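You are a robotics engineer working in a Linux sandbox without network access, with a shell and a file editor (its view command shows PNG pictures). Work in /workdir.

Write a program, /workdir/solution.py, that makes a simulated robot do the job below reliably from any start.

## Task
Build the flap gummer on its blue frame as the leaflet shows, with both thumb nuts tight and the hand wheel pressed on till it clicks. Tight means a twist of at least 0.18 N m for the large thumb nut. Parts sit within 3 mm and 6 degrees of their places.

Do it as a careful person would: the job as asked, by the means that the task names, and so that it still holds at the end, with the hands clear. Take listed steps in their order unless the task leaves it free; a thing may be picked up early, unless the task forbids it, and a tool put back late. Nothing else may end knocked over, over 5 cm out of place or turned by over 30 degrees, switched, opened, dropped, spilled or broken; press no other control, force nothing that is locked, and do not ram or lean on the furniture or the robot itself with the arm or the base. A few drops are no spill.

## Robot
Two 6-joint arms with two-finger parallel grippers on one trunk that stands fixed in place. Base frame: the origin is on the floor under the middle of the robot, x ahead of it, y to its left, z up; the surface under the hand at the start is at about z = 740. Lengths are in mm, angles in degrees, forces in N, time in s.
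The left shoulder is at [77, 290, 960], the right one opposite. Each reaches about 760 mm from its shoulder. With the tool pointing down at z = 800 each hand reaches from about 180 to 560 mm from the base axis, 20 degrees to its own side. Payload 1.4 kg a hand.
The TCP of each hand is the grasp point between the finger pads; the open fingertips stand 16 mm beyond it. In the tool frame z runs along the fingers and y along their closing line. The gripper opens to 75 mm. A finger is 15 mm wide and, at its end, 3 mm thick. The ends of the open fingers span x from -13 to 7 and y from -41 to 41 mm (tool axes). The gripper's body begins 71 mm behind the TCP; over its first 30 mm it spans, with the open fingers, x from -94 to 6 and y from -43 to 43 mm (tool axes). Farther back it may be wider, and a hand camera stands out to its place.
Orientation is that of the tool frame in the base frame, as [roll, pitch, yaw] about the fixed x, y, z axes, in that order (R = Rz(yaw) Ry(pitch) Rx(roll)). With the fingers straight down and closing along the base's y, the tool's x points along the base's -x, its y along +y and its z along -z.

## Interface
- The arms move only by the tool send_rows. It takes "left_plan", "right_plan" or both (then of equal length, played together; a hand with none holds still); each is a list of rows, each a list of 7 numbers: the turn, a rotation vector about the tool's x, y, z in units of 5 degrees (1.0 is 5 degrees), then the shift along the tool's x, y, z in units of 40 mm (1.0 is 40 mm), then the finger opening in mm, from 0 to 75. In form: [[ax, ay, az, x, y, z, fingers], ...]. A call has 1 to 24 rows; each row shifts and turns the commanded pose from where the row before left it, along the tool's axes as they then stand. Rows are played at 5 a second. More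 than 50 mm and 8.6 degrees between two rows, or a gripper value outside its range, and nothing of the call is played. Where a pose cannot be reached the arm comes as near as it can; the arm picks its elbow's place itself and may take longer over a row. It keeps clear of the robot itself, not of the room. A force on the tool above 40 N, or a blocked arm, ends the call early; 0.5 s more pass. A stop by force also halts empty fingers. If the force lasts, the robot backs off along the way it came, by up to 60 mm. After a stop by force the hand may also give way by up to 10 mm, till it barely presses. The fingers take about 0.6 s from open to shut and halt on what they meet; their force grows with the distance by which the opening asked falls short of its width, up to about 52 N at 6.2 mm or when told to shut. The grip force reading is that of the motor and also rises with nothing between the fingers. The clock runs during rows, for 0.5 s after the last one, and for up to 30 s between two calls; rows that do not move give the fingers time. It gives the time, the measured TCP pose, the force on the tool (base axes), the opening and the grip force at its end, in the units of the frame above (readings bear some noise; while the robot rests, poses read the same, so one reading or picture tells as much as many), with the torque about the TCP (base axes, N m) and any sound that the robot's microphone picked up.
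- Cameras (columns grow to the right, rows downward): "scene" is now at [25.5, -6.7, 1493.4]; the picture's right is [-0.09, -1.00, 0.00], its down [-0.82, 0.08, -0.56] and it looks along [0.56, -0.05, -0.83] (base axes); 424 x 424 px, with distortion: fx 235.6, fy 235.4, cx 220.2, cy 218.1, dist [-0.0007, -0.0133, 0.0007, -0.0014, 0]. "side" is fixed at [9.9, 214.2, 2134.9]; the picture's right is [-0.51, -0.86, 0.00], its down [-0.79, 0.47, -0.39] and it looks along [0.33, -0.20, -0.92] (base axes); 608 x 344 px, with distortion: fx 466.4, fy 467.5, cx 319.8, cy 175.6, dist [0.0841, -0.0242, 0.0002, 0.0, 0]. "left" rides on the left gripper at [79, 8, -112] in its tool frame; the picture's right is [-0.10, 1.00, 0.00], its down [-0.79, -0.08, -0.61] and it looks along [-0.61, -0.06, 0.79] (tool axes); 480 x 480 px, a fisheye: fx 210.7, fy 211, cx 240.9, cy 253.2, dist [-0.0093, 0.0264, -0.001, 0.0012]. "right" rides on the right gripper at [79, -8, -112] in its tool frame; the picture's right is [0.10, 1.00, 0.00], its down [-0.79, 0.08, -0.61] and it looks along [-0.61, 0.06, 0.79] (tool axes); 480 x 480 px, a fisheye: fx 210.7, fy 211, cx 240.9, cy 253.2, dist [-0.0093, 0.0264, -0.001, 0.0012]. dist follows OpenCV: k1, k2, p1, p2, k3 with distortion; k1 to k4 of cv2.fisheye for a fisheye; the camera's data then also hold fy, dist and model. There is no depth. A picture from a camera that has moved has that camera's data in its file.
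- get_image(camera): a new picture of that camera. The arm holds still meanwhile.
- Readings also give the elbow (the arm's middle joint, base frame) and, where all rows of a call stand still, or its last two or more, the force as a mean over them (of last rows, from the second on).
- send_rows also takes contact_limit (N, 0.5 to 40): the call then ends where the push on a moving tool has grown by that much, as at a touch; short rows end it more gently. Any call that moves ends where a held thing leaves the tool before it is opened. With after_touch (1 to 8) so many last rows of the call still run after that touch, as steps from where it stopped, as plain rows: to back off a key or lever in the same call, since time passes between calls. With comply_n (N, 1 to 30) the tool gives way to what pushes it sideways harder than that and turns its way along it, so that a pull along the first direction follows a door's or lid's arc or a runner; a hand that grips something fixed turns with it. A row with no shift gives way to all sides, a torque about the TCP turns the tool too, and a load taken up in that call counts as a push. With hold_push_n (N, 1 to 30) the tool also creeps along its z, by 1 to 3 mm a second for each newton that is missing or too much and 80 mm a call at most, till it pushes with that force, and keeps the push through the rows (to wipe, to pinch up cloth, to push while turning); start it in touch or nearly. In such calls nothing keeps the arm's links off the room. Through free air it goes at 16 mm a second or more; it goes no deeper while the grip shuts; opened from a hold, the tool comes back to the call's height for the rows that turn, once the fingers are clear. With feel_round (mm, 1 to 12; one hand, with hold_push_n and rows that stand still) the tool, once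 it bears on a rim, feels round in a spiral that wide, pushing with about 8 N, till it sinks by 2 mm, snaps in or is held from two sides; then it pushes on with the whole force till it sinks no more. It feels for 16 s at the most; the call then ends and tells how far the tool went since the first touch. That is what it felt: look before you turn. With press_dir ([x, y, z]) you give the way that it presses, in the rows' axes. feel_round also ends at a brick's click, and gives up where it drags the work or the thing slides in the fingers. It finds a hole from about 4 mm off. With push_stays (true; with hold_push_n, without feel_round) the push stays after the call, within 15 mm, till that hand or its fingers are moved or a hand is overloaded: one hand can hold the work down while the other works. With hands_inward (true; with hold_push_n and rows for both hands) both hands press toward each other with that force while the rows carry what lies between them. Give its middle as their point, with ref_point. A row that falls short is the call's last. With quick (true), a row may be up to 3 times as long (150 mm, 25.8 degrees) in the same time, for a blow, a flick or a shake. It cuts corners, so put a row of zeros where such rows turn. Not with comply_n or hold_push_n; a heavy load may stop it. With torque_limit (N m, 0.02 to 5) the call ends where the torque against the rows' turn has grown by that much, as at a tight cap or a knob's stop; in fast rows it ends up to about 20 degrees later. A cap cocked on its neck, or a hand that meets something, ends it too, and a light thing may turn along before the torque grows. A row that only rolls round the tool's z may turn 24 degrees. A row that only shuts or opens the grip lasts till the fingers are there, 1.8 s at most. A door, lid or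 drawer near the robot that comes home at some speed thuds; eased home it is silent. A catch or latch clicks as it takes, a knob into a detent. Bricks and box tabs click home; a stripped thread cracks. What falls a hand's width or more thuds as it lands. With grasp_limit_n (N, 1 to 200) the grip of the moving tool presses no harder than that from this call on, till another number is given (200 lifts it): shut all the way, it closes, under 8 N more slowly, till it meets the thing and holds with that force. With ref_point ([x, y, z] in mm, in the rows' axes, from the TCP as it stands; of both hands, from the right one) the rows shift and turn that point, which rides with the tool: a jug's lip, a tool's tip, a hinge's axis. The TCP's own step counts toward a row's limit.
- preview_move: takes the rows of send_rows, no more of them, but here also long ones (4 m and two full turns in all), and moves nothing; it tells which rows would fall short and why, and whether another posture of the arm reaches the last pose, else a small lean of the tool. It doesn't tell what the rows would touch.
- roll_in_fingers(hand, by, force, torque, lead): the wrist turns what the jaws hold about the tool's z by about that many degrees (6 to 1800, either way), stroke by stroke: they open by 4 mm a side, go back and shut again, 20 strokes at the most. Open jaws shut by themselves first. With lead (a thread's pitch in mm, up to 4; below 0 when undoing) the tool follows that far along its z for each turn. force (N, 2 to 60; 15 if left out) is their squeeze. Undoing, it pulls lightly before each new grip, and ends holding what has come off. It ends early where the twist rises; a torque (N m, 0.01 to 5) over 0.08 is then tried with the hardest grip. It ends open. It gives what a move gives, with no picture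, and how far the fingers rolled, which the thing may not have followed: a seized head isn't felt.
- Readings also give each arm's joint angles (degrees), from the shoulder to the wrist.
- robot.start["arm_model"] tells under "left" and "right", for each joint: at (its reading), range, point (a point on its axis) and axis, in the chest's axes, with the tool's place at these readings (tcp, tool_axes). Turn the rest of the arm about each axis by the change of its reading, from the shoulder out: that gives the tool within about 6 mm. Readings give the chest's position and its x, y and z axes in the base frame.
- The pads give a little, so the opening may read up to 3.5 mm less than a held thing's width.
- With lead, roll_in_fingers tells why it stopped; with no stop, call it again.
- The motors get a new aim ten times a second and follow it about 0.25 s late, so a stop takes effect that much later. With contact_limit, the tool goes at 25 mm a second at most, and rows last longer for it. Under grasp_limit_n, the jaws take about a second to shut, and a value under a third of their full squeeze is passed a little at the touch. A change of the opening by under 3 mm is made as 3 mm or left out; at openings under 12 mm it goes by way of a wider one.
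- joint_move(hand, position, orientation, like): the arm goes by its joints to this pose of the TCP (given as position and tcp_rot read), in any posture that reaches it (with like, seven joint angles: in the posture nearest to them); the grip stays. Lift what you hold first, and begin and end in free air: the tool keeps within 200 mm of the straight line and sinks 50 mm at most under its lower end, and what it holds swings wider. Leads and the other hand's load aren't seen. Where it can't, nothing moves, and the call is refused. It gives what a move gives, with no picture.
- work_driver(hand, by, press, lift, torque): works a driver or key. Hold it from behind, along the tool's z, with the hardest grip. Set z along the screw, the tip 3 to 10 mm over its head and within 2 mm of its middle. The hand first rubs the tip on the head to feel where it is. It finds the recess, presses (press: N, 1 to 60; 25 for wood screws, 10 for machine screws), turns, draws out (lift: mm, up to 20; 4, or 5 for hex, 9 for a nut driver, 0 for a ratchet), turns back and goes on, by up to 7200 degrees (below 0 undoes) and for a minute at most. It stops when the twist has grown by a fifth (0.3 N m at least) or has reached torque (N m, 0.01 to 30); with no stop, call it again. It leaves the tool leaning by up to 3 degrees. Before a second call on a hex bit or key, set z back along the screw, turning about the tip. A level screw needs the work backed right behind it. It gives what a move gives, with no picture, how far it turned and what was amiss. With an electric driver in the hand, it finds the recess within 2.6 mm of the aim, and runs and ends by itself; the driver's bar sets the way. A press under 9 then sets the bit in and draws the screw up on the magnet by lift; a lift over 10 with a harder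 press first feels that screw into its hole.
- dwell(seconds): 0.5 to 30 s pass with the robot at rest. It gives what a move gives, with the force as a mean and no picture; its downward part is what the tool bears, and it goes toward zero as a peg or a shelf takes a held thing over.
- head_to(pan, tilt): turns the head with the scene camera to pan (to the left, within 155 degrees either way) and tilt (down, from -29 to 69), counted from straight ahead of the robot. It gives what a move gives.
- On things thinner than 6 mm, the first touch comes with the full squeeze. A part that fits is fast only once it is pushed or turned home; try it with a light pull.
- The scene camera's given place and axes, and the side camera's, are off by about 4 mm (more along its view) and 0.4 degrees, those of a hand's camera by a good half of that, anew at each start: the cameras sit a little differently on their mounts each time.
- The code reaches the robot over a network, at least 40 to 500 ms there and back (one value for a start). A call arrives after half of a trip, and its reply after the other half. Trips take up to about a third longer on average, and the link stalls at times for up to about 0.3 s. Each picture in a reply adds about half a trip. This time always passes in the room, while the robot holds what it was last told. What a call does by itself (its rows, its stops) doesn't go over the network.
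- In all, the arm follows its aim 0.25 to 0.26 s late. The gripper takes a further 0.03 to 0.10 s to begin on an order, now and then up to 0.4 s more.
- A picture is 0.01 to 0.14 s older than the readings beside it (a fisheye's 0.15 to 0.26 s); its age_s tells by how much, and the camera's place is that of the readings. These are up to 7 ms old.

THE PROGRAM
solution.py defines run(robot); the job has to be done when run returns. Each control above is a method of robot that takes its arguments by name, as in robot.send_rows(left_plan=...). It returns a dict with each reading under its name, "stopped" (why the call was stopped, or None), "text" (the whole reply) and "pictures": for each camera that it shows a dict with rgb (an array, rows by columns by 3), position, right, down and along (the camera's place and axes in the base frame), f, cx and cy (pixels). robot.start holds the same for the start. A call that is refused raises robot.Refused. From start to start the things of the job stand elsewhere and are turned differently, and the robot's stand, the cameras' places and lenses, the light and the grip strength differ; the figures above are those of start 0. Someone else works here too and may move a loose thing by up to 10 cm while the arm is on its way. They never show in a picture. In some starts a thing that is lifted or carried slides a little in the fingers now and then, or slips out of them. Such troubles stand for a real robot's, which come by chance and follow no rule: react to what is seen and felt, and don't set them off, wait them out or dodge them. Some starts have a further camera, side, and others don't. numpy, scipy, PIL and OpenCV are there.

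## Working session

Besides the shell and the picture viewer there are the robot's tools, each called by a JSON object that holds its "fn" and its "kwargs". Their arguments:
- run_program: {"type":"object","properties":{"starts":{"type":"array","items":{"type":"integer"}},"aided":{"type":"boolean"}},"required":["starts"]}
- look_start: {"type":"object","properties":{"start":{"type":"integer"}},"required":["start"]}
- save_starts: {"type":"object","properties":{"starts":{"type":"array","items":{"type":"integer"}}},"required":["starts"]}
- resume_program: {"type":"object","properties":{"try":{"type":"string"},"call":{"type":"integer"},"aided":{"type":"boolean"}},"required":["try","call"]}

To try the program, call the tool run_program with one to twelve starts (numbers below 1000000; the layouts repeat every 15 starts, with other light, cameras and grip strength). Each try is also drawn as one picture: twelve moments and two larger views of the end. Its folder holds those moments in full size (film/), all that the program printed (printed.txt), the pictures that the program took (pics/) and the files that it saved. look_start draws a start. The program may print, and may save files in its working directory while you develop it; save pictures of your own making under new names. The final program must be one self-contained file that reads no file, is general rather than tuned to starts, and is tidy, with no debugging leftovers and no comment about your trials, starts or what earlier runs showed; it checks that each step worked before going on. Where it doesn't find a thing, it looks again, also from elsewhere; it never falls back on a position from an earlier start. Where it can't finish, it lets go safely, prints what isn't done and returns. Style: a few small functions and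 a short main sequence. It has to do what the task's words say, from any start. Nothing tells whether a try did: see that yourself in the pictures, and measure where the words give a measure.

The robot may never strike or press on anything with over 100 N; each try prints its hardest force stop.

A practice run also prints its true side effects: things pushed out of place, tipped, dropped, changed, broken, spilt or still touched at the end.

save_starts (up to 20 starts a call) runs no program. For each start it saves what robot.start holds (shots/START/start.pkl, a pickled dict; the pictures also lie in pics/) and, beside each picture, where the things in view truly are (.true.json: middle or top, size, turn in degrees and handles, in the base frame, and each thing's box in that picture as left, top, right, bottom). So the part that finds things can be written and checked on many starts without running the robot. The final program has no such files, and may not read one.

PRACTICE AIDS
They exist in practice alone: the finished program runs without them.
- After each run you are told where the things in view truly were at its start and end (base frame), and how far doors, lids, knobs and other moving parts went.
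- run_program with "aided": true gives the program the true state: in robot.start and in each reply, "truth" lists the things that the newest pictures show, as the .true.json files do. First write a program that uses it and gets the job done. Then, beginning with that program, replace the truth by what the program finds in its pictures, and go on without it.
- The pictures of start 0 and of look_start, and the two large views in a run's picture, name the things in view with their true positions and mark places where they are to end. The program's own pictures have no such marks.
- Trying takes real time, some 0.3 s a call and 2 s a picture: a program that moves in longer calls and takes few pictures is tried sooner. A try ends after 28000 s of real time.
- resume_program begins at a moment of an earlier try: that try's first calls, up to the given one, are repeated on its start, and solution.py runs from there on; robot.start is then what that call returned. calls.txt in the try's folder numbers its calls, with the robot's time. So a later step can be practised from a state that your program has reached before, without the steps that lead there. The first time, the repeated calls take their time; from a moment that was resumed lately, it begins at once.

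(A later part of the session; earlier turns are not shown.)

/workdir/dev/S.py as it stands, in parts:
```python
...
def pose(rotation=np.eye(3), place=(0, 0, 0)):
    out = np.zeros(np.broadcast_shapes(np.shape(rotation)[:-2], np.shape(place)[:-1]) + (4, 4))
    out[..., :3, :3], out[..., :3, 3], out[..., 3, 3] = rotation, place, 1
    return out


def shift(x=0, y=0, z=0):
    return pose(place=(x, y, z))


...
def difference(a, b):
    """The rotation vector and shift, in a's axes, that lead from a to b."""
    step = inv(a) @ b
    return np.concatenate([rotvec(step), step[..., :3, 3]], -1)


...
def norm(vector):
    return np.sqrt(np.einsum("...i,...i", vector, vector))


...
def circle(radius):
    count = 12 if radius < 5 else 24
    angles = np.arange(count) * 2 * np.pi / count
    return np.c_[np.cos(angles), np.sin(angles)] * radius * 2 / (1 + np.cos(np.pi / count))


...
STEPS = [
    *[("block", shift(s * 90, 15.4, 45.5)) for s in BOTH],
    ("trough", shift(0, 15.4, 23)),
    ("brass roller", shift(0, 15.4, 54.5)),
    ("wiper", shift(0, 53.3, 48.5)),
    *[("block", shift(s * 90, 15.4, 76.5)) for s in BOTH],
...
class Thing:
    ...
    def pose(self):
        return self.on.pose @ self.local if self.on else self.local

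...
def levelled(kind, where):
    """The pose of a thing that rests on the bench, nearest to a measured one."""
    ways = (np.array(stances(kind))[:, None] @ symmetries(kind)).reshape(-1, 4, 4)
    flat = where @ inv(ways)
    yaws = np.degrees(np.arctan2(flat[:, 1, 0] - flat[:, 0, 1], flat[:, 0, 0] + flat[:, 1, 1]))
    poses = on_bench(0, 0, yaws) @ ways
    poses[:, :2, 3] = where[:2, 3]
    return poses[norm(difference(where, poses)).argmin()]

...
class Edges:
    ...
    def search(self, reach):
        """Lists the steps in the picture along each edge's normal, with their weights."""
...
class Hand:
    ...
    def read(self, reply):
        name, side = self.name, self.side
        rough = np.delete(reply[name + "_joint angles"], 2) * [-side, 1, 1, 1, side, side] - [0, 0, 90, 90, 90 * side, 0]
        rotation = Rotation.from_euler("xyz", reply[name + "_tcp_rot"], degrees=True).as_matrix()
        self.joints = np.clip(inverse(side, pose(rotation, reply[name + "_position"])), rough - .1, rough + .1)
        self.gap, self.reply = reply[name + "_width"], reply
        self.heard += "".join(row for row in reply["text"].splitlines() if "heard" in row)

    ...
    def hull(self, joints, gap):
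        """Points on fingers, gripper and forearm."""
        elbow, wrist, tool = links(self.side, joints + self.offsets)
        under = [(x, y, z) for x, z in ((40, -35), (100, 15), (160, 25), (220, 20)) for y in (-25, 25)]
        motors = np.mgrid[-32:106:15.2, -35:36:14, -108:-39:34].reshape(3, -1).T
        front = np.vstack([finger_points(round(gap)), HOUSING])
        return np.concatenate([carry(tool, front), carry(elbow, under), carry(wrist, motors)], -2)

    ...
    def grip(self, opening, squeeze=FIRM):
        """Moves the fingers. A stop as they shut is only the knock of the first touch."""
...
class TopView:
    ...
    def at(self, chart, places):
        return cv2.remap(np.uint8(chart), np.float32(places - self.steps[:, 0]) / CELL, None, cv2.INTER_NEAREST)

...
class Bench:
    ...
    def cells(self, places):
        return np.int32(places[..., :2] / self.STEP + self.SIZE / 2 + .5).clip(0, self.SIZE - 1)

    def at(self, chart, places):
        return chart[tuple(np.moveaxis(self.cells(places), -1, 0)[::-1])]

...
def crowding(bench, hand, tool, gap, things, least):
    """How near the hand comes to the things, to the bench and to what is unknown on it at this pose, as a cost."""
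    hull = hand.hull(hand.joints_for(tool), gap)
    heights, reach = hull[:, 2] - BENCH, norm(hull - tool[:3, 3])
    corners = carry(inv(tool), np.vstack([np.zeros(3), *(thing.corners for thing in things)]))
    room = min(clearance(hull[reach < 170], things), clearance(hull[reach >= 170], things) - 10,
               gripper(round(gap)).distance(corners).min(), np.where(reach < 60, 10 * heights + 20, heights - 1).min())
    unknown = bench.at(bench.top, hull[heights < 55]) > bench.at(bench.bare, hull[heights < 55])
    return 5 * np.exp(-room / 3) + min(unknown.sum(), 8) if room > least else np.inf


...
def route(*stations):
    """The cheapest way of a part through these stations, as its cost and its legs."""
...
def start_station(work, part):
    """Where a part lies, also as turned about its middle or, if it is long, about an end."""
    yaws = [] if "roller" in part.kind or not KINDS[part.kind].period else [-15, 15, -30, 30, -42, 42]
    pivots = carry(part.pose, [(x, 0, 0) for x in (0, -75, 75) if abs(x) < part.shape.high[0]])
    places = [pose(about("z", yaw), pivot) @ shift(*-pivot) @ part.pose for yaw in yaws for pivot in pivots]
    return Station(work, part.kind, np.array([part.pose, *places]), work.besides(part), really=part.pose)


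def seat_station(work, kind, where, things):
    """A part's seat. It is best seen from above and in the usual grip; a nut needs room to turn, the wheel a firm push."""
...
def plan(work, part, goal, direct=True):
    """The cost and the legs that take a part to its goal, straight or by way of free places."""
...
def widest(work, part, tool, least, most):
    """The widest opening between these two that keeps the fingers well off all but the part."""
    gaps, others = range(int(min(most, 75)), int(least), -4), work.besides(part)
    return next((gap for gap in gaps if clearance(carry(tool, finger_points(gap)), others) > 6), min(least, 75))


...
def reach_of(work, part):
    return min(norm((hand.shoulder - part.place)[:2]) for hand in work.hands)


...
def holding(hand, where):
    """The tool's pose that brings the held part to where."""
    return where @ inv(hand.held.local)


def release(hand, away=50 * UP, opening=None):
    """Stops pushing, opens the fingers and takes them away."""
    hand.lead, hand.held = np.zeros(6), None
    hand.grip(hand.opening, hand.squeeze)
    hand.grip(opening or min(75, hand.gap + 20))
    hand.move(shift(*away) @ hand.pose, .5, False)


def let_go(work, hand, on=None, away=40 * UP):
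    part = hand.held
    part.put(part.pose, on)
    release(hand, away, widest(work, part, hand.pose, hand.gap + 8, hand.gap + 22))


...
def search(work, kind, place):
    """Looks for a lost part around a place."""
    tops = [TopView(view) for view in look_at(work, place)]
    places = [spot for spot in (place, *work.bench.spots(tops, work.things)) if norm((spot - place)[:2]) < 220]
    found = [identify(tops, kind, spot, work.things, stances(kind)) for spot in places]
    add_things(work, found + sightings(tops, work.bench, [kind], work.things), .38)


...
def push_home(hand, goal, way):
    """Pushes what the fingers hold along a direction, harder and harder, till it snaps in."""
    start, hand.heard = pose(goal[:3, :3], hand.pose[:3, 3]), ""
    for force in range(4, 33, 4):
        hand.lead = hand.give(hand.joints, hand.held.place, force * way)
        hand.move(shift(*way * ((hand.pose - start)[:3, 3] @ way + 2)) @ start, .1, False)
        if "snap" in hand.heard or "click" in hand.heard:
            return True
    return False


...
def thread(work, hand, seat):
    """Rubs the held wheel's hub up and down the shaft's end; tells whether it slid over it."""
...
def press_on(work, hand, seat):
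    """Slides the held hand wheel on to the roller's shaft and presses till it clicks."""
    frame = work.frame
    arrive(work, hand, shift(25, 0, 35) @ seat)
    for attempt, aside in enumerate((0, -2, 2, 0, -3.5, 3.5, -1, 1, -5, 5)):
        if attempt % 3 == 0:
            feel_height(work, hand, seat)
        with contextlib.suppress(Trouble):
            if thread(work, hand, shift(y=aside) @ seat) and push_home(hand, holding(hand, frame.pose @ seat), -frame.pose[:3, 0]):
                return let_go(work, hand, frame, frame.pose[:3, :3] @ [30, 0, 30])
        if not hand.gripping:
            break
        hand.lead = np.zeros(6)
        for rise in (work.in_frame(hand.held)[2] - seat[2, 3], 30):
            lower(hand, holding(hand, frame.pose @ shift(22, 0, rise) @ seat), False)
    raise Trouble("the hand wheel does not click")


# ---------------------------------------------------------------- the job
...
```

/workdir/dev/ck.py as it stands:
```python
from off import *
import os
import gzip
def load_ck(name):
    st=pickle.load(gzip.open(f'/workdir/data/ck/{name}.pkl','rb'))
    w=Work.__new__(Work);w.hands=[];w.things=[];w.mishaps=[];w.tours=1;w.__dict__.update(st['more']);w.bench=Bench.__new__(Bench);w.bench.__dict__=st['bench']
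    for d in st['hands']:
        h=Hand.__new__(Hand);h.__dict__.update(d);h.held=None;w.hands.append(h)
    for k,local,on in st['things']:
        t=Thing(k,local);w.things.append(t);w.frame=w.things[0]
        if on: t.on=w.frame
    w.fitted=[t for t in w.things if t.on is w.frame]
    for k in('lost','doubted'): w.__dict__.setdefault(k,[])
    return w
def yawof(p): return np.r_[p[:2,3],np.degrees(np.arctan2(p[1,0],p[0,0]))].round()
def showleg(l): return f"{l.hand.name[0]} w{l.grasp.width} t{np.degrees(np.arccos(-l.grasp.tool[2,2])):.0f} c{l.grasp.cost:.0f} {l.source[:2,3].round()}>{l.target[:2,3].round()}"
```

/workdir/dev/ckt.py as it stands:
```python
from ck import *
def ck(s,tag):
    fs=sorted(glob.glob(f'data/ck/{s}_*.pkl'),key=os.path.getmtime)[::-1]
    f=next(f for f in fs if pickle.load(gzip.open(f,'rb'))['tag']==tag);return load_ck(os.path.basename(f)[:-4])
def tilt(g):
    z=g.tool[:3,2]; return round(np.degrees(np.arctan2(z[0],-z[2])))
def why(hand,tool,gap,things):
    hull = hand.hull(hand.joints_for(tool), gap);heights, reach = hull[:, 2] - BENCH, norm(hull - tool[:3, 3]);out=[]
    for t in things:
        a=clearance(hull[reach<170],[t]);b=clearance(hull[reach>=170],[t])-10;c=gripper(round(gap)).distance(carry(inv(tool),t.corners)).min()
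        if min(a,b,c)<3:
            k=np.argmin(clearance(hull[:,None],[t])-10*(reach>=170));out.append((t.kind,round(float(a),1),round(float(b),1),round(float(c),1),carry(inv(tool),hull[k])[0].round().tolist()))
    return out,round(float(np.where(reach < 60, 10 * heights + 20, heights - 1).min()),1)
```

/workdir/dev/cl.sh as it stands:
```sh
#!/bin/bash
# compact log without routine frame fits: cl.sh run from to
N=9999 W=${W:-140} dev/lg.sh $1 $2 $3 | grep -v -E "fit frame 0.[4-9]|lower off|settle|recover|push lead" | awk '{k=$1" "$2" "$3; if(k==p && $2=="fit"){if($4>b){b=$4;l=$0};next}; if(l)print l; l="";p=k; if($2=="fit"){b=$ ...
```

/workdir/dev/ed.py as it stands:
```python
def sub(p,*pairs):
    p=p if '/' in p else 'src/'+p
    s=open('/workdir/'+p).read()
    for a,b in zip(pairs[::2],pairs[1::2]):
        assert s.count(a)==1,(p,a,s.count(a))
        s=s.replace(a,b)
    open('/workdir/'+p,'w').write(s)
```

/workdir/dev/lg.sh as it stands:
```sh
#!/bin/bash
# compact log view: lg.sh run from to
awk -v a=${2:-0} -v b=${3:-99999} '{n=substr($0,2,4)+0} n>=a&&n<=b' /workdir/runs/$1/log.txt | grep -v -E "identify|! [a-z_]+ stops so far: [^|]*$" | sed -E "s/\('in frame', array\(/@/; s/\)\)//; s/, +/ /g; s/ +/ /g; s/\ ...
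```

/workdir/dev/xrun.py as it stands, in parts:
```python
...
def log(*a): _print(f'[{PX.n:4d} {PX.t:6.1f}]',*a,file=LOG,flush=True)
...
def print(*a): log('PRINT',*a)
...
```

```bash
cd /workdir && python3 - <<'E'
import re,glob
for d in sorted(glob.glob('/workdir/runs/02[456]_start*')):
    out=[];t0=None;rub=''
    for l in open(d+'/log.txt'):
        n=int(l[1:5]) if l[0]=='[' and l[1:5].strip().isdigit() else 0
        if 'plan wheel' in l: pl=re.sub(r' +',' ',l.strip().split('||')[-1]);pl=re.search(r'([lr]) w54 (t\d+) (c\d+).*(q\[.*\])',pl);pl=' '.join(pl.groups()) if pl else ''
        if 'thread True' in l: t0=n
        if 'thread False' in l: out.append('miss')
        if ' rub ' in l: rub=re.sub(r' +',' ',l.split('rub')[1].strip())
        if t0 and ('push_home' in l):
            out.append(f"{pl if pl not in ' '.join(out) else ''} n{n-t0} {'OK' if 'True' in l else 'NO'} {rub}");t0=None
    print(d[-11:],' | '.join(out)[:520])
E
C=0 G=3 S=420 ./py dev/show.py 026_start69 1087 1089 1146 2>&1 | tail -3
```

```text
024_start29 miss | r t40 c0 q[ -6. 53. 3. -45. 49. -68.] n5 OK [98.8 14.4 54.1] F [19.3 -0.9 -1. ]
024_start35 miss | r t50 c0 q[ 64. 71. -39. -22. -45. 34.] n4 OK [99.6 12.9 52.5] F [14.4 0.2 -0.7]
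024_start45 miss | miss | miss | miss | miss | miss | miss | miss | r t30 c0 q[ 29. 54. -9. -77. 52. 37.] n4 OK [105.1 12.9 56.2] F [13.8 1.4 -2. ]
024_start46 l t40 c0 q[ 15. 49. 15. -46. -47. 66.] n5 OK [101.4 15.6 54.7] F [20.1 0.3 0.1]
024_start47 r t50 c0 q[ 64. 57. -12. -28. -37. 32.] n5 OK [101.5 15.8 51.6] F [18.1 1.1 -0.6]
024_start52 l t45 c0 q[ -3. 45. 17. -55. -45. 88.] n4 OK [101.4 17.6 54.5] F [17.6 2.2 -0.8]
024_start53 
024_start55 l t40 c0 q[ 14. 55. 2. -42. -51. 53.] n4 OK [100.6 15.2 53.2] F [15. -0.6 0.6]
024_start57 l t53 c0 q[-11. 60. -7. -22. -51. 111.] n4 OK [101.6 17.7 54.4] F [16.8 -0.2 1.2]
024_start69 l t40 c0 q[-26. 54. 3. -32. 45. -56.] n5 OK [100.9 14. 54.2] F [20.9 1.3 -0.4]
025_start19 r t40 c0 q[-16. 53. 5. -39. 47. -59.] n5 OK [99.8 14.3 54.9] F [19.4 1. -0.2]
025_start29 r t40 c0 q[ -4. 50. 9. -50. 50. -71.] n5 OK [100.2 15.3 54.2] F [19.3 0.6 0.1]
025_start48 
025_start53 r t30 c0 q[ 2. 55. 9. -54. 58. -78.] n5 OK [101.2 14. 54.9] F [19.8 -1. 0.6]
025_start58 l t45 c0 q[ -1. 42. 25. -55. -47. 100.] n4 OK [102.9 16.1 54.4] F [17. 0. -0.]
025_start61 l t40 c0 q[ -2. 51. 7. -53. -50. 84.] n5 OK [99.7 18. 54.5] F [19.9 0.4 0.7]
025_start66 
025_start69 l t53 c0 q[-29. 47. 11. -32. 32. -72.] n5 OK [102.4 14.6 54.5] F [21. -0.7 -1.1]
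025_start70 miss | miss | miss | miss | l t30 c0 q[ 15. 56. 11. -40. -57. 59.] n5 OK [101.1 15.1 53.9] F [20.1 0.5 -0.2]
025_start71 r t40 c0 q[ -2. 48. 13. -58. 48. -83.] n5 OK [99.7 15.3 54.5] F [19.4 -0.1 -0. ]
026_start48 l t40 c0 q[ 3. 57. -4. -37. -46. 70.] n5 OK [99. 15.7 54.5] F [21.6 -0.5 -0.4]
026_start60 
026_start62 miss | r t50 c0 q[ 64. 61. -18. -23. -37. 29.] n5 OK [100.8 16.4 51.5] F [17.7 -0.4 -2.6]
026_start63 miss | miss | l t40 c0 q[ 3. 57. -3. -38. -46. 70.] n5 OK [98.4 16.6 54.1] F [19.1 0. 0.6]
026_start65 r t53 c0 q[ 64. 75. -43. -28. -54. 25.] n9 NO [88.1 18.7 55.1] F [24.9 3. -0.6] |  n9 NO [88.1 16.9 55. ] F [25.1 2.2 -1.1] |  n9 NO [83.7 25.2 54.1] F [29.2 3.2 -0.1] | r t53 c0 q[ 63. 69. -32. -36. -54. 29.] n9 NO [94.6 18. 55.5] F [27.9 1. -2.2] | miss |  n9 NO [103.3 20.4 51.4] F [32.6 -2.2 -2.2] | miss | l t40 c0 q[-20. 41. 14. -76. -53. -24.] n5 OK [103. 15.5 56.4] F [20.2 3.1 -0.9]
026_start66 r t40 c0 q[ -5. 60. -11. -34. 49. -66.] n5 OK [99.5 15.3 54.7] F [19.3 -3.9 -0.4]
026_start67 miss | miss | l t45 c0 q[ 3. 36. 47. -104. -46. 85.] n5 OK [103.9 19.2 56.9] F [21.3 1.8 -0.2]
026_start68 r t40 c0 q[ 2. 50. 11. -54. 49. -81.] n5 OK [99.8 13.2 54.7] F [21.2 -1. 1.3]
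026_start69 l t40 c0 q[-30. 51. 11. -44. 50. -49.] n5 OK [99.8 15.3 54. ] F [20. -0. 0.9]
026_start84 miss | miss | miss | l t50 c0 q[-30. 48. 10. -31. 34. -70.] n5 OK [102. 14.8 54.6] F [20.2 -1.5 0.8]
```

View /tmp/o.png

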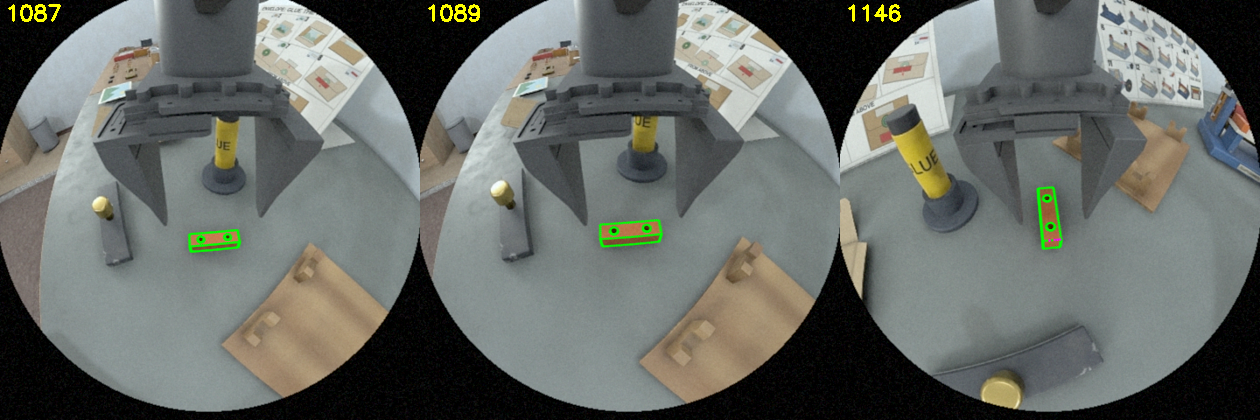

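```bash
cd /workdir && N=75 W=170 dev/lg.sh 026_start65 1095 1157 | grep -v "lower\|fit wheel 0.[0-2]"; C=0 G=3 S=420 ./py dev/show.py 026_start65 1114 1145 1149 2>&1 | tail -3
```

```text
1095 rub [88.1 18.7 55.1] F [24.9 3 -0.6]
1096 ! send_rows stopped in row 5 (right hand): the arm was blocked; the commanded pose is now the measured one
1097 push_home TROUBLE the right arm was stopped: stopped in row 5 (right hand): the arm was blocked; the commanded pose is now the measured one
1109 settle 6 calls left [-1.1 -1 0.8 0.3 -0.5 0]
1110 rub [108.4 14.7 57.6] F [1.6 -0.7 -1.7]
1110 thread True 
1111 rub [99.4 15.3 54.4] F [7.4 -2.3 -0.4]
1112 rub [97.4 15.3 54.1] F [9.2 -0.3 -0.5]
1113 rub [95.7 15 53.9] F [15.3 -0.5 -0.1]
1114 rub [94.4 14.6 53.6] F [12.4 3.6 -0.9]
1115 rub [93 14.7 53.6] F [16.7 1.1 -0.9]
1116 rub [91.3 14.8 54.9] F [19.1 3.7 -2.2]
1117 rub [88.1 16.9 55] F [25.1 2.2 -1.1]
1118 ! send_rows stopped in row 4 (right hand): the arm was blocked; the commanded pose is now the measured one
1119 push_home TROUBLE the right arm was stopped: stopped in row 4 (right hand): the arm was blocked; the commanded pose is now the measured one
1129 settle 4 calls left [0.2 0 0.1 0 -0.3 0.5]
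1130 rub [107.1 20.3 54.6] F [-2.7 1.4 -1]
1130 thread True 
1131 rub [94.7 23.1 55.2] F [1.4 1.8 -0.2]
1132 rub [92.7 22.9 54.7] F [8.7 1.1 -0.7]
1133 rub [91.3 22.7 54.5] F [11.4 2.7 -0.6]
1134 rub [89.8 22.9 55] F [14.4 3.4 -0.8]
1135 rub [88.2 23.5 54.4] F [22.2 2.7 -0.3]
1136 rub [86.4 23.6 54.4] F [23.9 4 -0.1]
1137 rub [83.7 25.2 54.1] F [29.2 3.2 -0.1]
1138 ! send_rows stopped in row 4 (right hand): the arm was blocked; the commanded pose is now the measured one
1139 push_home TROUBLE the right arm was stopped: stopped in row 4 (right hand): the arm was blocked; the commanded pose is now the measured one
1145 fit wheel 0.34 moved [0.1 -0.1 0 0 0.6 0.1] @[-0.3 89.6 -0.2 113.3 14.1 83.4] 
1145 fit wheel 0.33 moved [0 -0.1 0 0 0.6 0.2] @[-0.4 89.7 -0.2 113.3 14.3 83.5] 
1145 fit wheel 0.33 moved [0 -0.1 0 0 0.7 0.1] @[-0.4 89.7 -0.2 113.3 14 83.2] 
1145 fit wheel 0.32 moved [0.5 -2.4 0 0 0.6 5.3] @[-1.4 87.7 0.9 113.5 14.1 83.4] 
1145 fit frame 0.45 moved [-0.6 1.1 1 -7.4 -0.6 -2.7] z 3.2 
1148 settle 3 calls left [1.7 0.1 1.5 0.4 -0.3 0]
1149 fit wheel 0.41 moved [0.2 -0.2 0 0 0 0] @[-0.3 88.9 -2.7 117.5 10.3 92.5] 
1149 fit wheel 0.40 moved [0.3 -0.3 0 0 0.2 0.1] @[-0.3 88.7 -2.8 117.5 10.6 92.5] 
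1149 fit wheel 0.40 moved [0.3 -0.1 0 0 0.2 0] @[-0.2 88.9 -2.8 117.4 10.3 92.2] 
1149 fit wheel 0.40 moved [0.7 -1.7 0 0 0.2 5.3] @[-0.9 87.5 -2.1 117.7 10.4 92.4] 
1149 fit frame 0.55 moved [0.7 -1 0.2 1.5 0.8 1.1] z 4.2 
1153 settle 4 calls left [0.8 -1 2.1 -0.4 0.2 0]
1154 dip 10.0 went 6.5 F [1.1 3.2 -0.6]
1155 dip 10.0 went 7.1 F [1.2 1.9 -0.4]
1156 dip 10.0 went 10.5 F [0.4 4.4 -1.0]
1157 dip 10.0 went 6.9 F [-1.2 1.7 0.5]
1157 feel_height TROUBLE the wheel's hub does not meet the shaft
1157 press_on TROUBLE the wheel's hub does not meet the shaft
1157 PRINT Trying again since the wheel's hub does not meet the shaft.
```

View /tmp/o.png

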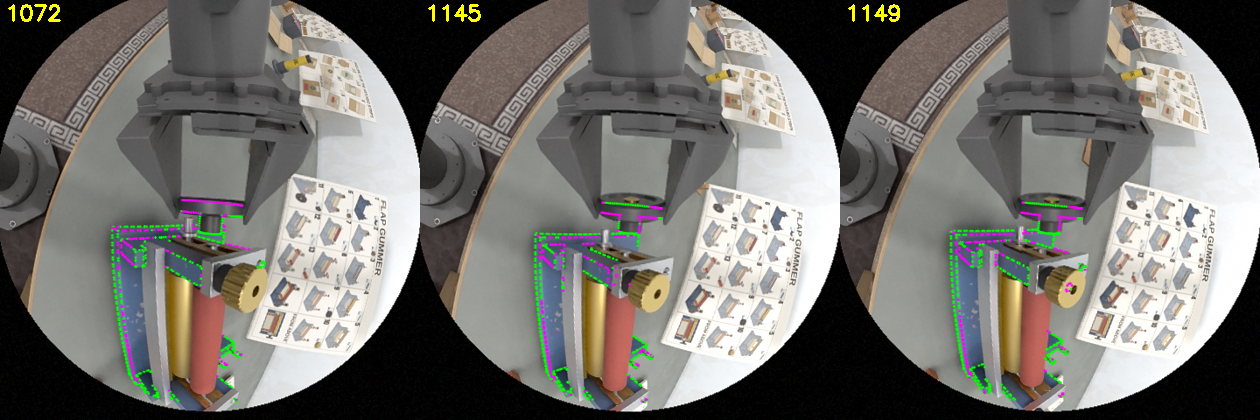

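```bash
cd /workdir && N=14 W=170 dev/cl.sh 026_start63 990 1003 | grep -v "grip 75"; echo; N=40 W=170 dev/cl.sh 026_start68 440 500 | grep -v "grip 75"; echo;  N=12 W=170 dev/cl.sh 026_start62 112 140 | grep -v "grip 75"; N=22 W=170 dev/cl.sh 026_start62 910 945 | grep -v "grip 75"; N=12 W=170 dev/cl.sh 026_start65 465 478
```

```text
990 fit table 0.86 moved [0 0.4 0 0.7 -2.4 2.2] z 16.2 
992 fit table 0.84 moved [0.3 -0.2 0.1 1 0.2 -0.8] z 15.4 
1002 grip 0/200 -> 59.9 55.9 z 31.6 F [-6.1 0.5 0.1]
1002 PRINT Trying again since the fingers did not get the table.
1003 grip 0/200 -> 59.9 56.2 z 33.0 F [-6.2 2.0 -0.1]

440 set_down 
440 plan cap 26.9 r w57.8 t20 c0 [258 -427]>[396 92] q[48 56 -42 -26 14 50] 
440 plan cap 12.0 l w57.8 t0 c0 [301 196]>[396 92] q[-36 38 -10 -29 -2 -44] 
447 fit cap 0.27 moved [0 0.1 0.6 -12.2 -19.7 -0.2] z -0.2 
447 PRINT Trying again since the cap is not where it was.
456 search 21 missing [] offsets [0.3 -0.4 0.3 1.2 0.7 -2.2] [-0.3 0 -0.4 1 1.8 -0.5] 
456 plan cap 26.9 r w57.8 t20 c0 [258 -427]>[396 92] q[48 56 -42 -26 14 50] 
456 plan cap 21.1 l w22 t20 c0 [288 136]>[420 456] q[26 38 19 -69 -17 -52] || l w57.8 t0 c0 [420 456]>[396 92] q[-36 38 -10 -29 -2 -44] 
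459 fit cap 0.79 moved [-0.3 0.1 0.2 3.6 -0.4 -0.3] z -0.3 
461 fit cap 0.78 moved [0.1 0.2 -0.3 0.8 -0.2 0.2] z -0.1 
464 dip 14.9 went 6.2 F [-1.0 0.7 9.1]
464 along sight -1.0
465 grip 0/200 -> 20.8 59.5 z 18.6 F [-0.8 0.9 1.0]
466 pick True 
469 fit cap 0.72 moved [0.4 0.1 0 0.1 0 -0] @[0.7 1.2 -38.3 -449.8 93.2 30.9] TRUE [-452.5 93.7] foot 30 tilt 1
472 grip 0/200 -> 20.8 59.7 z 18.8 F [0.3 0.1 0.4]
473 grip 42/200 -> 41.9 0.1 z 19.4 F [-0.5 -0.4 0.2]
474 set_down 
474 plan cap 26.9 r w57.8 t20 c0 [258 -427]>[396 92] q[48 56 -42 -26 14 50] 
474 plan cap 11.6 l w57.8 t0 c0 [420 457]>[396 92] q[-36 38 -10 -29 -2 -44] 
477 fit cap 0.76 moved [0.1 0.3 0 2.2 -1.5 0.8] z 0.8 
479 fit cap 0.67 moved [-0.1 0.1 -0.1 -0.6 -0.2 0] z 0.9 
484 dip 32.1 went 3.0 F [-3.5 -1.6 13.4]
484 PRINT Trying again since the fingers do not get down beside the cap.
493 search 21 missing [] offsets [0.3 -0.4 0.3 1.2 0.7 -2.2] [-0.3 0 -0.4 1 1.8 -0.5] 
493 plan cap 26.9 r w57.8 t20 c0 [258 -427]>[396 92] q[48 56 -42 -26 14 50] 
493 plan cap 15.6 l w57.8 t0 c0 [416 455]>[396 92] q[-36 38 -10 -29 -2 -44] 
496 fit cap 0.76 moved [0.2 -0.4 0 0.9 -1.2 0.9] z 0.9 
498 fit cap 0.66 moved [0 -0.1 0 0.7 -0.1 0.9] z 1.7 

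112 set_down 
112 plan wheel 30.6 r w54 t10 c0 [291 -162]>[312 -504] q[-45 40 13 -51 6 -43] || r w54 t56 c0 [312 -504]>[322 -48] q[66 55 -12 -27 -28 50] 
116 fit wheel 0.71 moved [0.2 -0.1 0 -3 -1.3 0.8] z 0.8 
118 fit wheel 0.01 moved [0 0 0 0.1 -0.1 -0.2] z 0.6 
120 fit wheel 0.01 moved [0.1 -0.1 0 -0.1 -0.1 -0.1] z 0.8 
120 PRINT Trying again since the wheel is not where it was.
129 search 21 missing [] offsets [-1.6 -0.2 0.3 1.3 1.2 1.4] [-2.2 -0.1 0.8 4.7 1 0.6] 
129 plan block 16.8 r w20.6 t0 c0 [362 -77]>[424 -424] q[-22 41 7 -54 -1 -66] || r w20.6 t10 c0 [424 -424]>[330 -62] q[43 25 14 -53 -3 -12] 
132 fit block 0.59 moved [-0.1 -0.8 -1 0.2 2 0.5] z 0.5 
134 fit block 0.60 moved [0.1 0.3 0.8 0.1 0 1.1] z 1.6 
910 turn_down 
910 screw_on 
910 CHECKPOINT 14
910 plan wheel 41.9 r w54 t53 c12 [291 -227]>[336 -64] q[64 54 -13 -25 -35 31] 
917 fit wheel 0.13 moved [-0.3 0.6 0 -12.2 -7.5 -4.4] z -4.4 
917 PRINT Trying again since the wheel is not where it was.
926 search 21 missing [] offsets [-1.6 -0.2 0.3 1.3 1.2 1.4] [-2.2 -0.1 0.8 4.7 1 0.6] 
926 plan wheel 31.5 r w54 t50 c0 [249 -209]>[336 -64] q[64 61 -18 -23 -37 29] 
930 fit wheel 0.64 moved [1.2 0.8 0 -2.3 2.9 0.8] z 0.8 
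932 fit wheel 0.53 moved [0.6 0.9 0 -0.7 1.2 0.8] z 1.6 
934 grip 0/200 -> 52.4 54.4 z 24.7 F [-0.2 0.1 -0.3]
935 pick True 
939 fit wheel 0.45 moved [0.4 -3.8 0 0 -0.1 0.7] @[-0.5 86.3 0.8 131.6 13.6 90.8] 
941 fit wheel 0.50 moved [0.1 1.7 0 0 0.4 0.7] @[0.9 92.1 0.2 111.2 18.1 76.8] 
944 fit wheel 0.44 moved [0 0 0 0 0 0.1] @[0.9 90.4 -0.8 114.4 13.9 73] 
945 dip 10.0 went 6.6 F [-0.9 -1.5 1.5]
465 grip 42/200 -> 42.4 0.1 z 110.8 F [-0.7 -0.7 -0.1]
467 fit block 0.72 moved [0.1 0.2 -0.6 -0.3 0 0.1] @[-0.1 -0.2 -0.6 -89.7 15.4 76.6] TRUE [-89.9 15.3] foot 78 tilt 0
467 see_mounted [0.1 0.2 -0.6 -0.1 0.3 0.1] 
467 mount 
467 CHECKPOINT 6
467 plan block 42.8 r w20.6 t56 c0 [758 -241]>[417 8] q[49 24 35 -112 -24 -19] 
470 fit block 0.71 moved [0.3 0.1 -0.3 1.6 -1.9 3.4] z 3.4 
472 fit block 0.76 moved [-0.4 -0.4 0.4 0 0.6 0.2] z 3.6 
476 grip 0/200 -> 32.2 53.8 z 31.7 F [-2.2 -0.8 -0.1]
476 PRINT Trying again since the fingers did not get the block.
477 grip 0/200 -> 32.2 53.4 z 31.2 F [-6.9 -0.7 0.2]
478 grip 52/200 -> 52.3 0.0 z 31.3 F [-2.2 0.0 -0.4]
```

```bash
cd /workdir && C=0 G=3 S=400 ./py dev/show.py 026_start68 479 498 2>&1 | tail -3; cat > /tmp/t3.py <<'E'
from ckt import *
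ims=[cv2.imread('/tmp/o.png')[:400,:800]]
row=[]
for s,tag,pt in ((68,9,(420,457)),(69,17,(93,730))):
    w=ck(s,tag);b=w.bench
    im=np.zeros((500,500,3),np.uint8);im[b.top]=(0,0,160);im[b.bare>0]=(170,170,170)
    for t in w.things: cv2.polylines(im,[cv2.convexHull(b.cells(t.corners))],True,(255,0,0))
    cv2.circle(im,tuple(b.cells(np.array(pt,float)).tolist()),3,(0,255,0),-1)
    c=b.cells(np.array(pt,float));im=im[max(0,c[1]-100):c[1]+100,c[0]-100:c[0]+100];im=cv2.resize(im,(400,400),interpolation=0)
    row.append(im)
cv2.imwrite('/tmp/o.png',np.vstack([ims[0],np.hstack(row)]))
E
./py /tmp/t3.py
```

```text
(no output)
```

View /tmp/o.png

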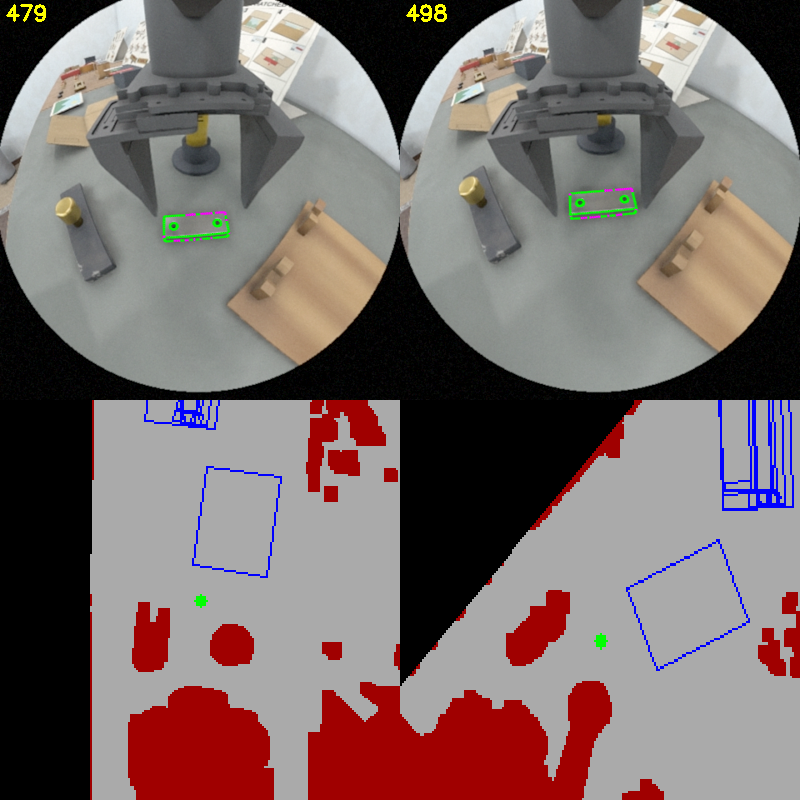

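```bash
cd /workdir; cp dev/S.py /tmp/S_old.py; cat > /tmp/e.py <<'E'
from ed import sub
sub('f_planning.py',
'''    unknown = bench.at(bench.top, hull[heights < 55]) > bench.at(bench.bare, hull[heights < 55])
    return 5 * np.exp(-room / 3) + min(unknown.sum(), 8) if room > least else np.inf''',
'''    unknown = heights[bench.at(bench.top, hull) > bench.at(bench.bare, hull)]
    return 5 * np.exp(-room / 3) + min(sum(unknown < 55), 8) + min(sum(unknown < 125) / 3, 5) if room > least else np.inf''')
sub('b_things.py',
'''    """The pose of a thing that rests on the bench, nearest to a measured one."""''',
'''    """The pose of a thing that rests on the bench, nearest to a measured one. In doubt a roller is on its rack."""''',
'''    return poses[norm(difference(where, poses)).argmin()]''',
'''    return poses[(norm(difference(where, poses)) - ("roller" in kind) * .6 * poses[:, 2, 3]).argmin()]''')
sub('g_handling.py',
'''    """Stops pushing, opens the fingers and takes them away."""
    hand.lead, hand.held = np.zeros(6), None
''','''    """Stops pushing, opens the fingers, but not so far that they wedge themselves in, and takes them away."""
    hand.lead, hand.held, shut = np.zeros(6), None, hand.gap
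''',
'''    hand.grip(opening or min(75, hand.gap + 20))
''','''    hand.grip(opening or min(75, shut + 20))
    if hand.gap < hand.opening - 1:
        hand.grip((shut + hand.gap) / 2)
''',
'''widest(work, part, hand.pose, hand.gap + 8, hand.gap + 22))''','''widest(work, part, hand.pose, hand.gap + (5 if "roller" in part.kind else 8), hand.gap + 22))''')
sub('j_fasten.py',
'''range(4, 33, 4)''','''range(4, 29, 4)''',
'''    """Slides the held hand wheel on to the roller's shaft and presses till it clicks."""
    frame = work.frame
''','''    """Slides the held hand wheel on to the roller's shaft and presses till it clicks. A push that fails tilts the
    wheel in the fingers, so that it has to be taken anew."""
    frame, threaded = work.frame, False
''',
'''            if thread(work, hand, shift(y=aside) @ seat) and push_home(hand, holding(hand, frame.pose @ seat), -frame.pose[:3, 0]):
''','''            threaded = thread(work, hand, shift(y=aside) @ seat)
            if threaded and push_home(hand, holding(hand, frame.pose @ seat), -frame.pose[:3, 0]):
''',
'''shift(22, 0, rise) @ seat), False)
''','''shift(22, 0, rise) @ seat), False)
        if threaded:
            break
''')
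E
./py /tmp/e.py; dev/mk.sh; cat dev/off.py | head; cat > /tmp/t4.py <<'E'
import sys,re
from ckt import *
import S
old={};exec(open('/tmp/S_old.py').read(),old)
new=S.crowding
for s in map(int,sys.argv[1:]):
    w=ck(s,0);res=[]
    for p in w.loose:
        if 'roller' in p.kind: continue
        seat=dict(STEPS)[p.kind];r=[]
        for f in (old['crowding'],new):
            S.crowding=f
            c,legs=plan(w,p,seat_station(w,p.kind,w.frame.pose@seat,[w.frame]));sc=route(*[start_station(w,p)]*2)[0]
            fussy=reach_of(w,p)>600 and p.kind in ("cap","nut","trough","table")
            r.append((c,len(legs),sc>(30 if fussy else 70),showleg(legs[0]) if legs else ''))
        if abs(r[0][0]-r[1][0])>2 or r[0][2]!=r[1][2]: res.append(f'{p.kind} {r[0][0]:.0f}/{r[0][1]}{"D" if r[0][2] else ""}>{r[1][0]:.0f}/{r[1][1]}{"D" if r[1][2] else ""}')
    print(s,'; '.join(res),flush=True)
E
nproc; (./py /tmp/t4.py 69 48 66 62 68 > /tmp/a.txt & ./py /tmp/t4.py 60 65 67 19 71 > /tmp/b.txt & ./py /tmp/t4.py 58 70 61 29 57 > /tmp/c.txt; wait); cat /tmp/[abc].txt
```

```text
from S import *
import pickle,time,glob
from tools import save,grid
np.set_printoptions(precision=2,suppress=True,linewidth=200)
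NM={'gummer frame':'frame','bearing block':'block','brass gumming roller':'brass roller','red pressure roller':'red roller','paste trough':'trough','wiper bar':'wiper','feed table':'table','guide fence':'fence','cap plate':'cap','rubber buffer':'buffer','large thumb nut':'nut','hand wheel':'wheel'}
def fake(name,mount):
    h=Hand.__new__(Hand);h.name=name;h.side=1 if name=='left' else -1;h.offsets=np.zeros(6);h.mount=mount;return h
def load(s):
    log,_,tr=pickle.load(open(f'/workdir/runs/007_start{s}/log.pkl','rb'));H={};V=[];th={}
    for e in log:
2
69 nut 20/2>25/2; wiper 29/1>34/1; block 20/1>25/1
48 nut 19/2>24/2; block 9/1>14/1; block 9/1>14/1; block 15/1>20/1
66 wiper 20/1>24/1
62 wiper 9/1>14/1; wheel 43/1>51/1
68 cap 19/1>21/2
60 fence 19/2>21/2; fence 21/2>24/2; table 24/1>27/1; block 9/1>14/1
65 wiper 10/1>15/1; block 43/1>48/1; wheel 21/1>26/1; block 10/1>15/1
67 wiper 9/1>13/1
19 
71 
58 block 9/1>14/1
70 wiper 20/1>25/1
61 fence 24/1>26/2
29 block 13/1>18/1; block 10/1>14/1
57 block 9/1>14/1
```

```bash
cd /workdir; cat dev/mk.sh; wc -l src/*.py; cat dev/x9.py
```

```text
#!/bin/bash
# usage: dev/mk.sh [extra files]  -> solution.py = src/*.py + extra
cd /workdir; cat src/[a-y]_*.py "$@" > solution.py; cat src/[a-y]_*.py > dev/S.py; python3 -m py_compile solution.py
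    86 src/a_geometry.py
   160 src/b_shapes.py
   111 src/b_things.py
   189 src/c_vision.py
   217 src/d_arm.py
   311 src/e_finding.py
   189 src/f_planning.py
   429 src/g_handling.py
    88 src/h_survey.py
   185 src/i_frame.py
   147 src/j_fasten.py
    95 src/k_main.py
  2207 total
def run(robot):
    global GO_ON,TRIES,HARD
    GO_ON,TRIES,HARD=True,8,3800
    work=stages(robot,['survey','frame',*range(18)])
    HARD=1e9
    for hand in sorted(work.hands,key=lambda hand:hand.pose[2,3]): withdraw(work,hand)
```

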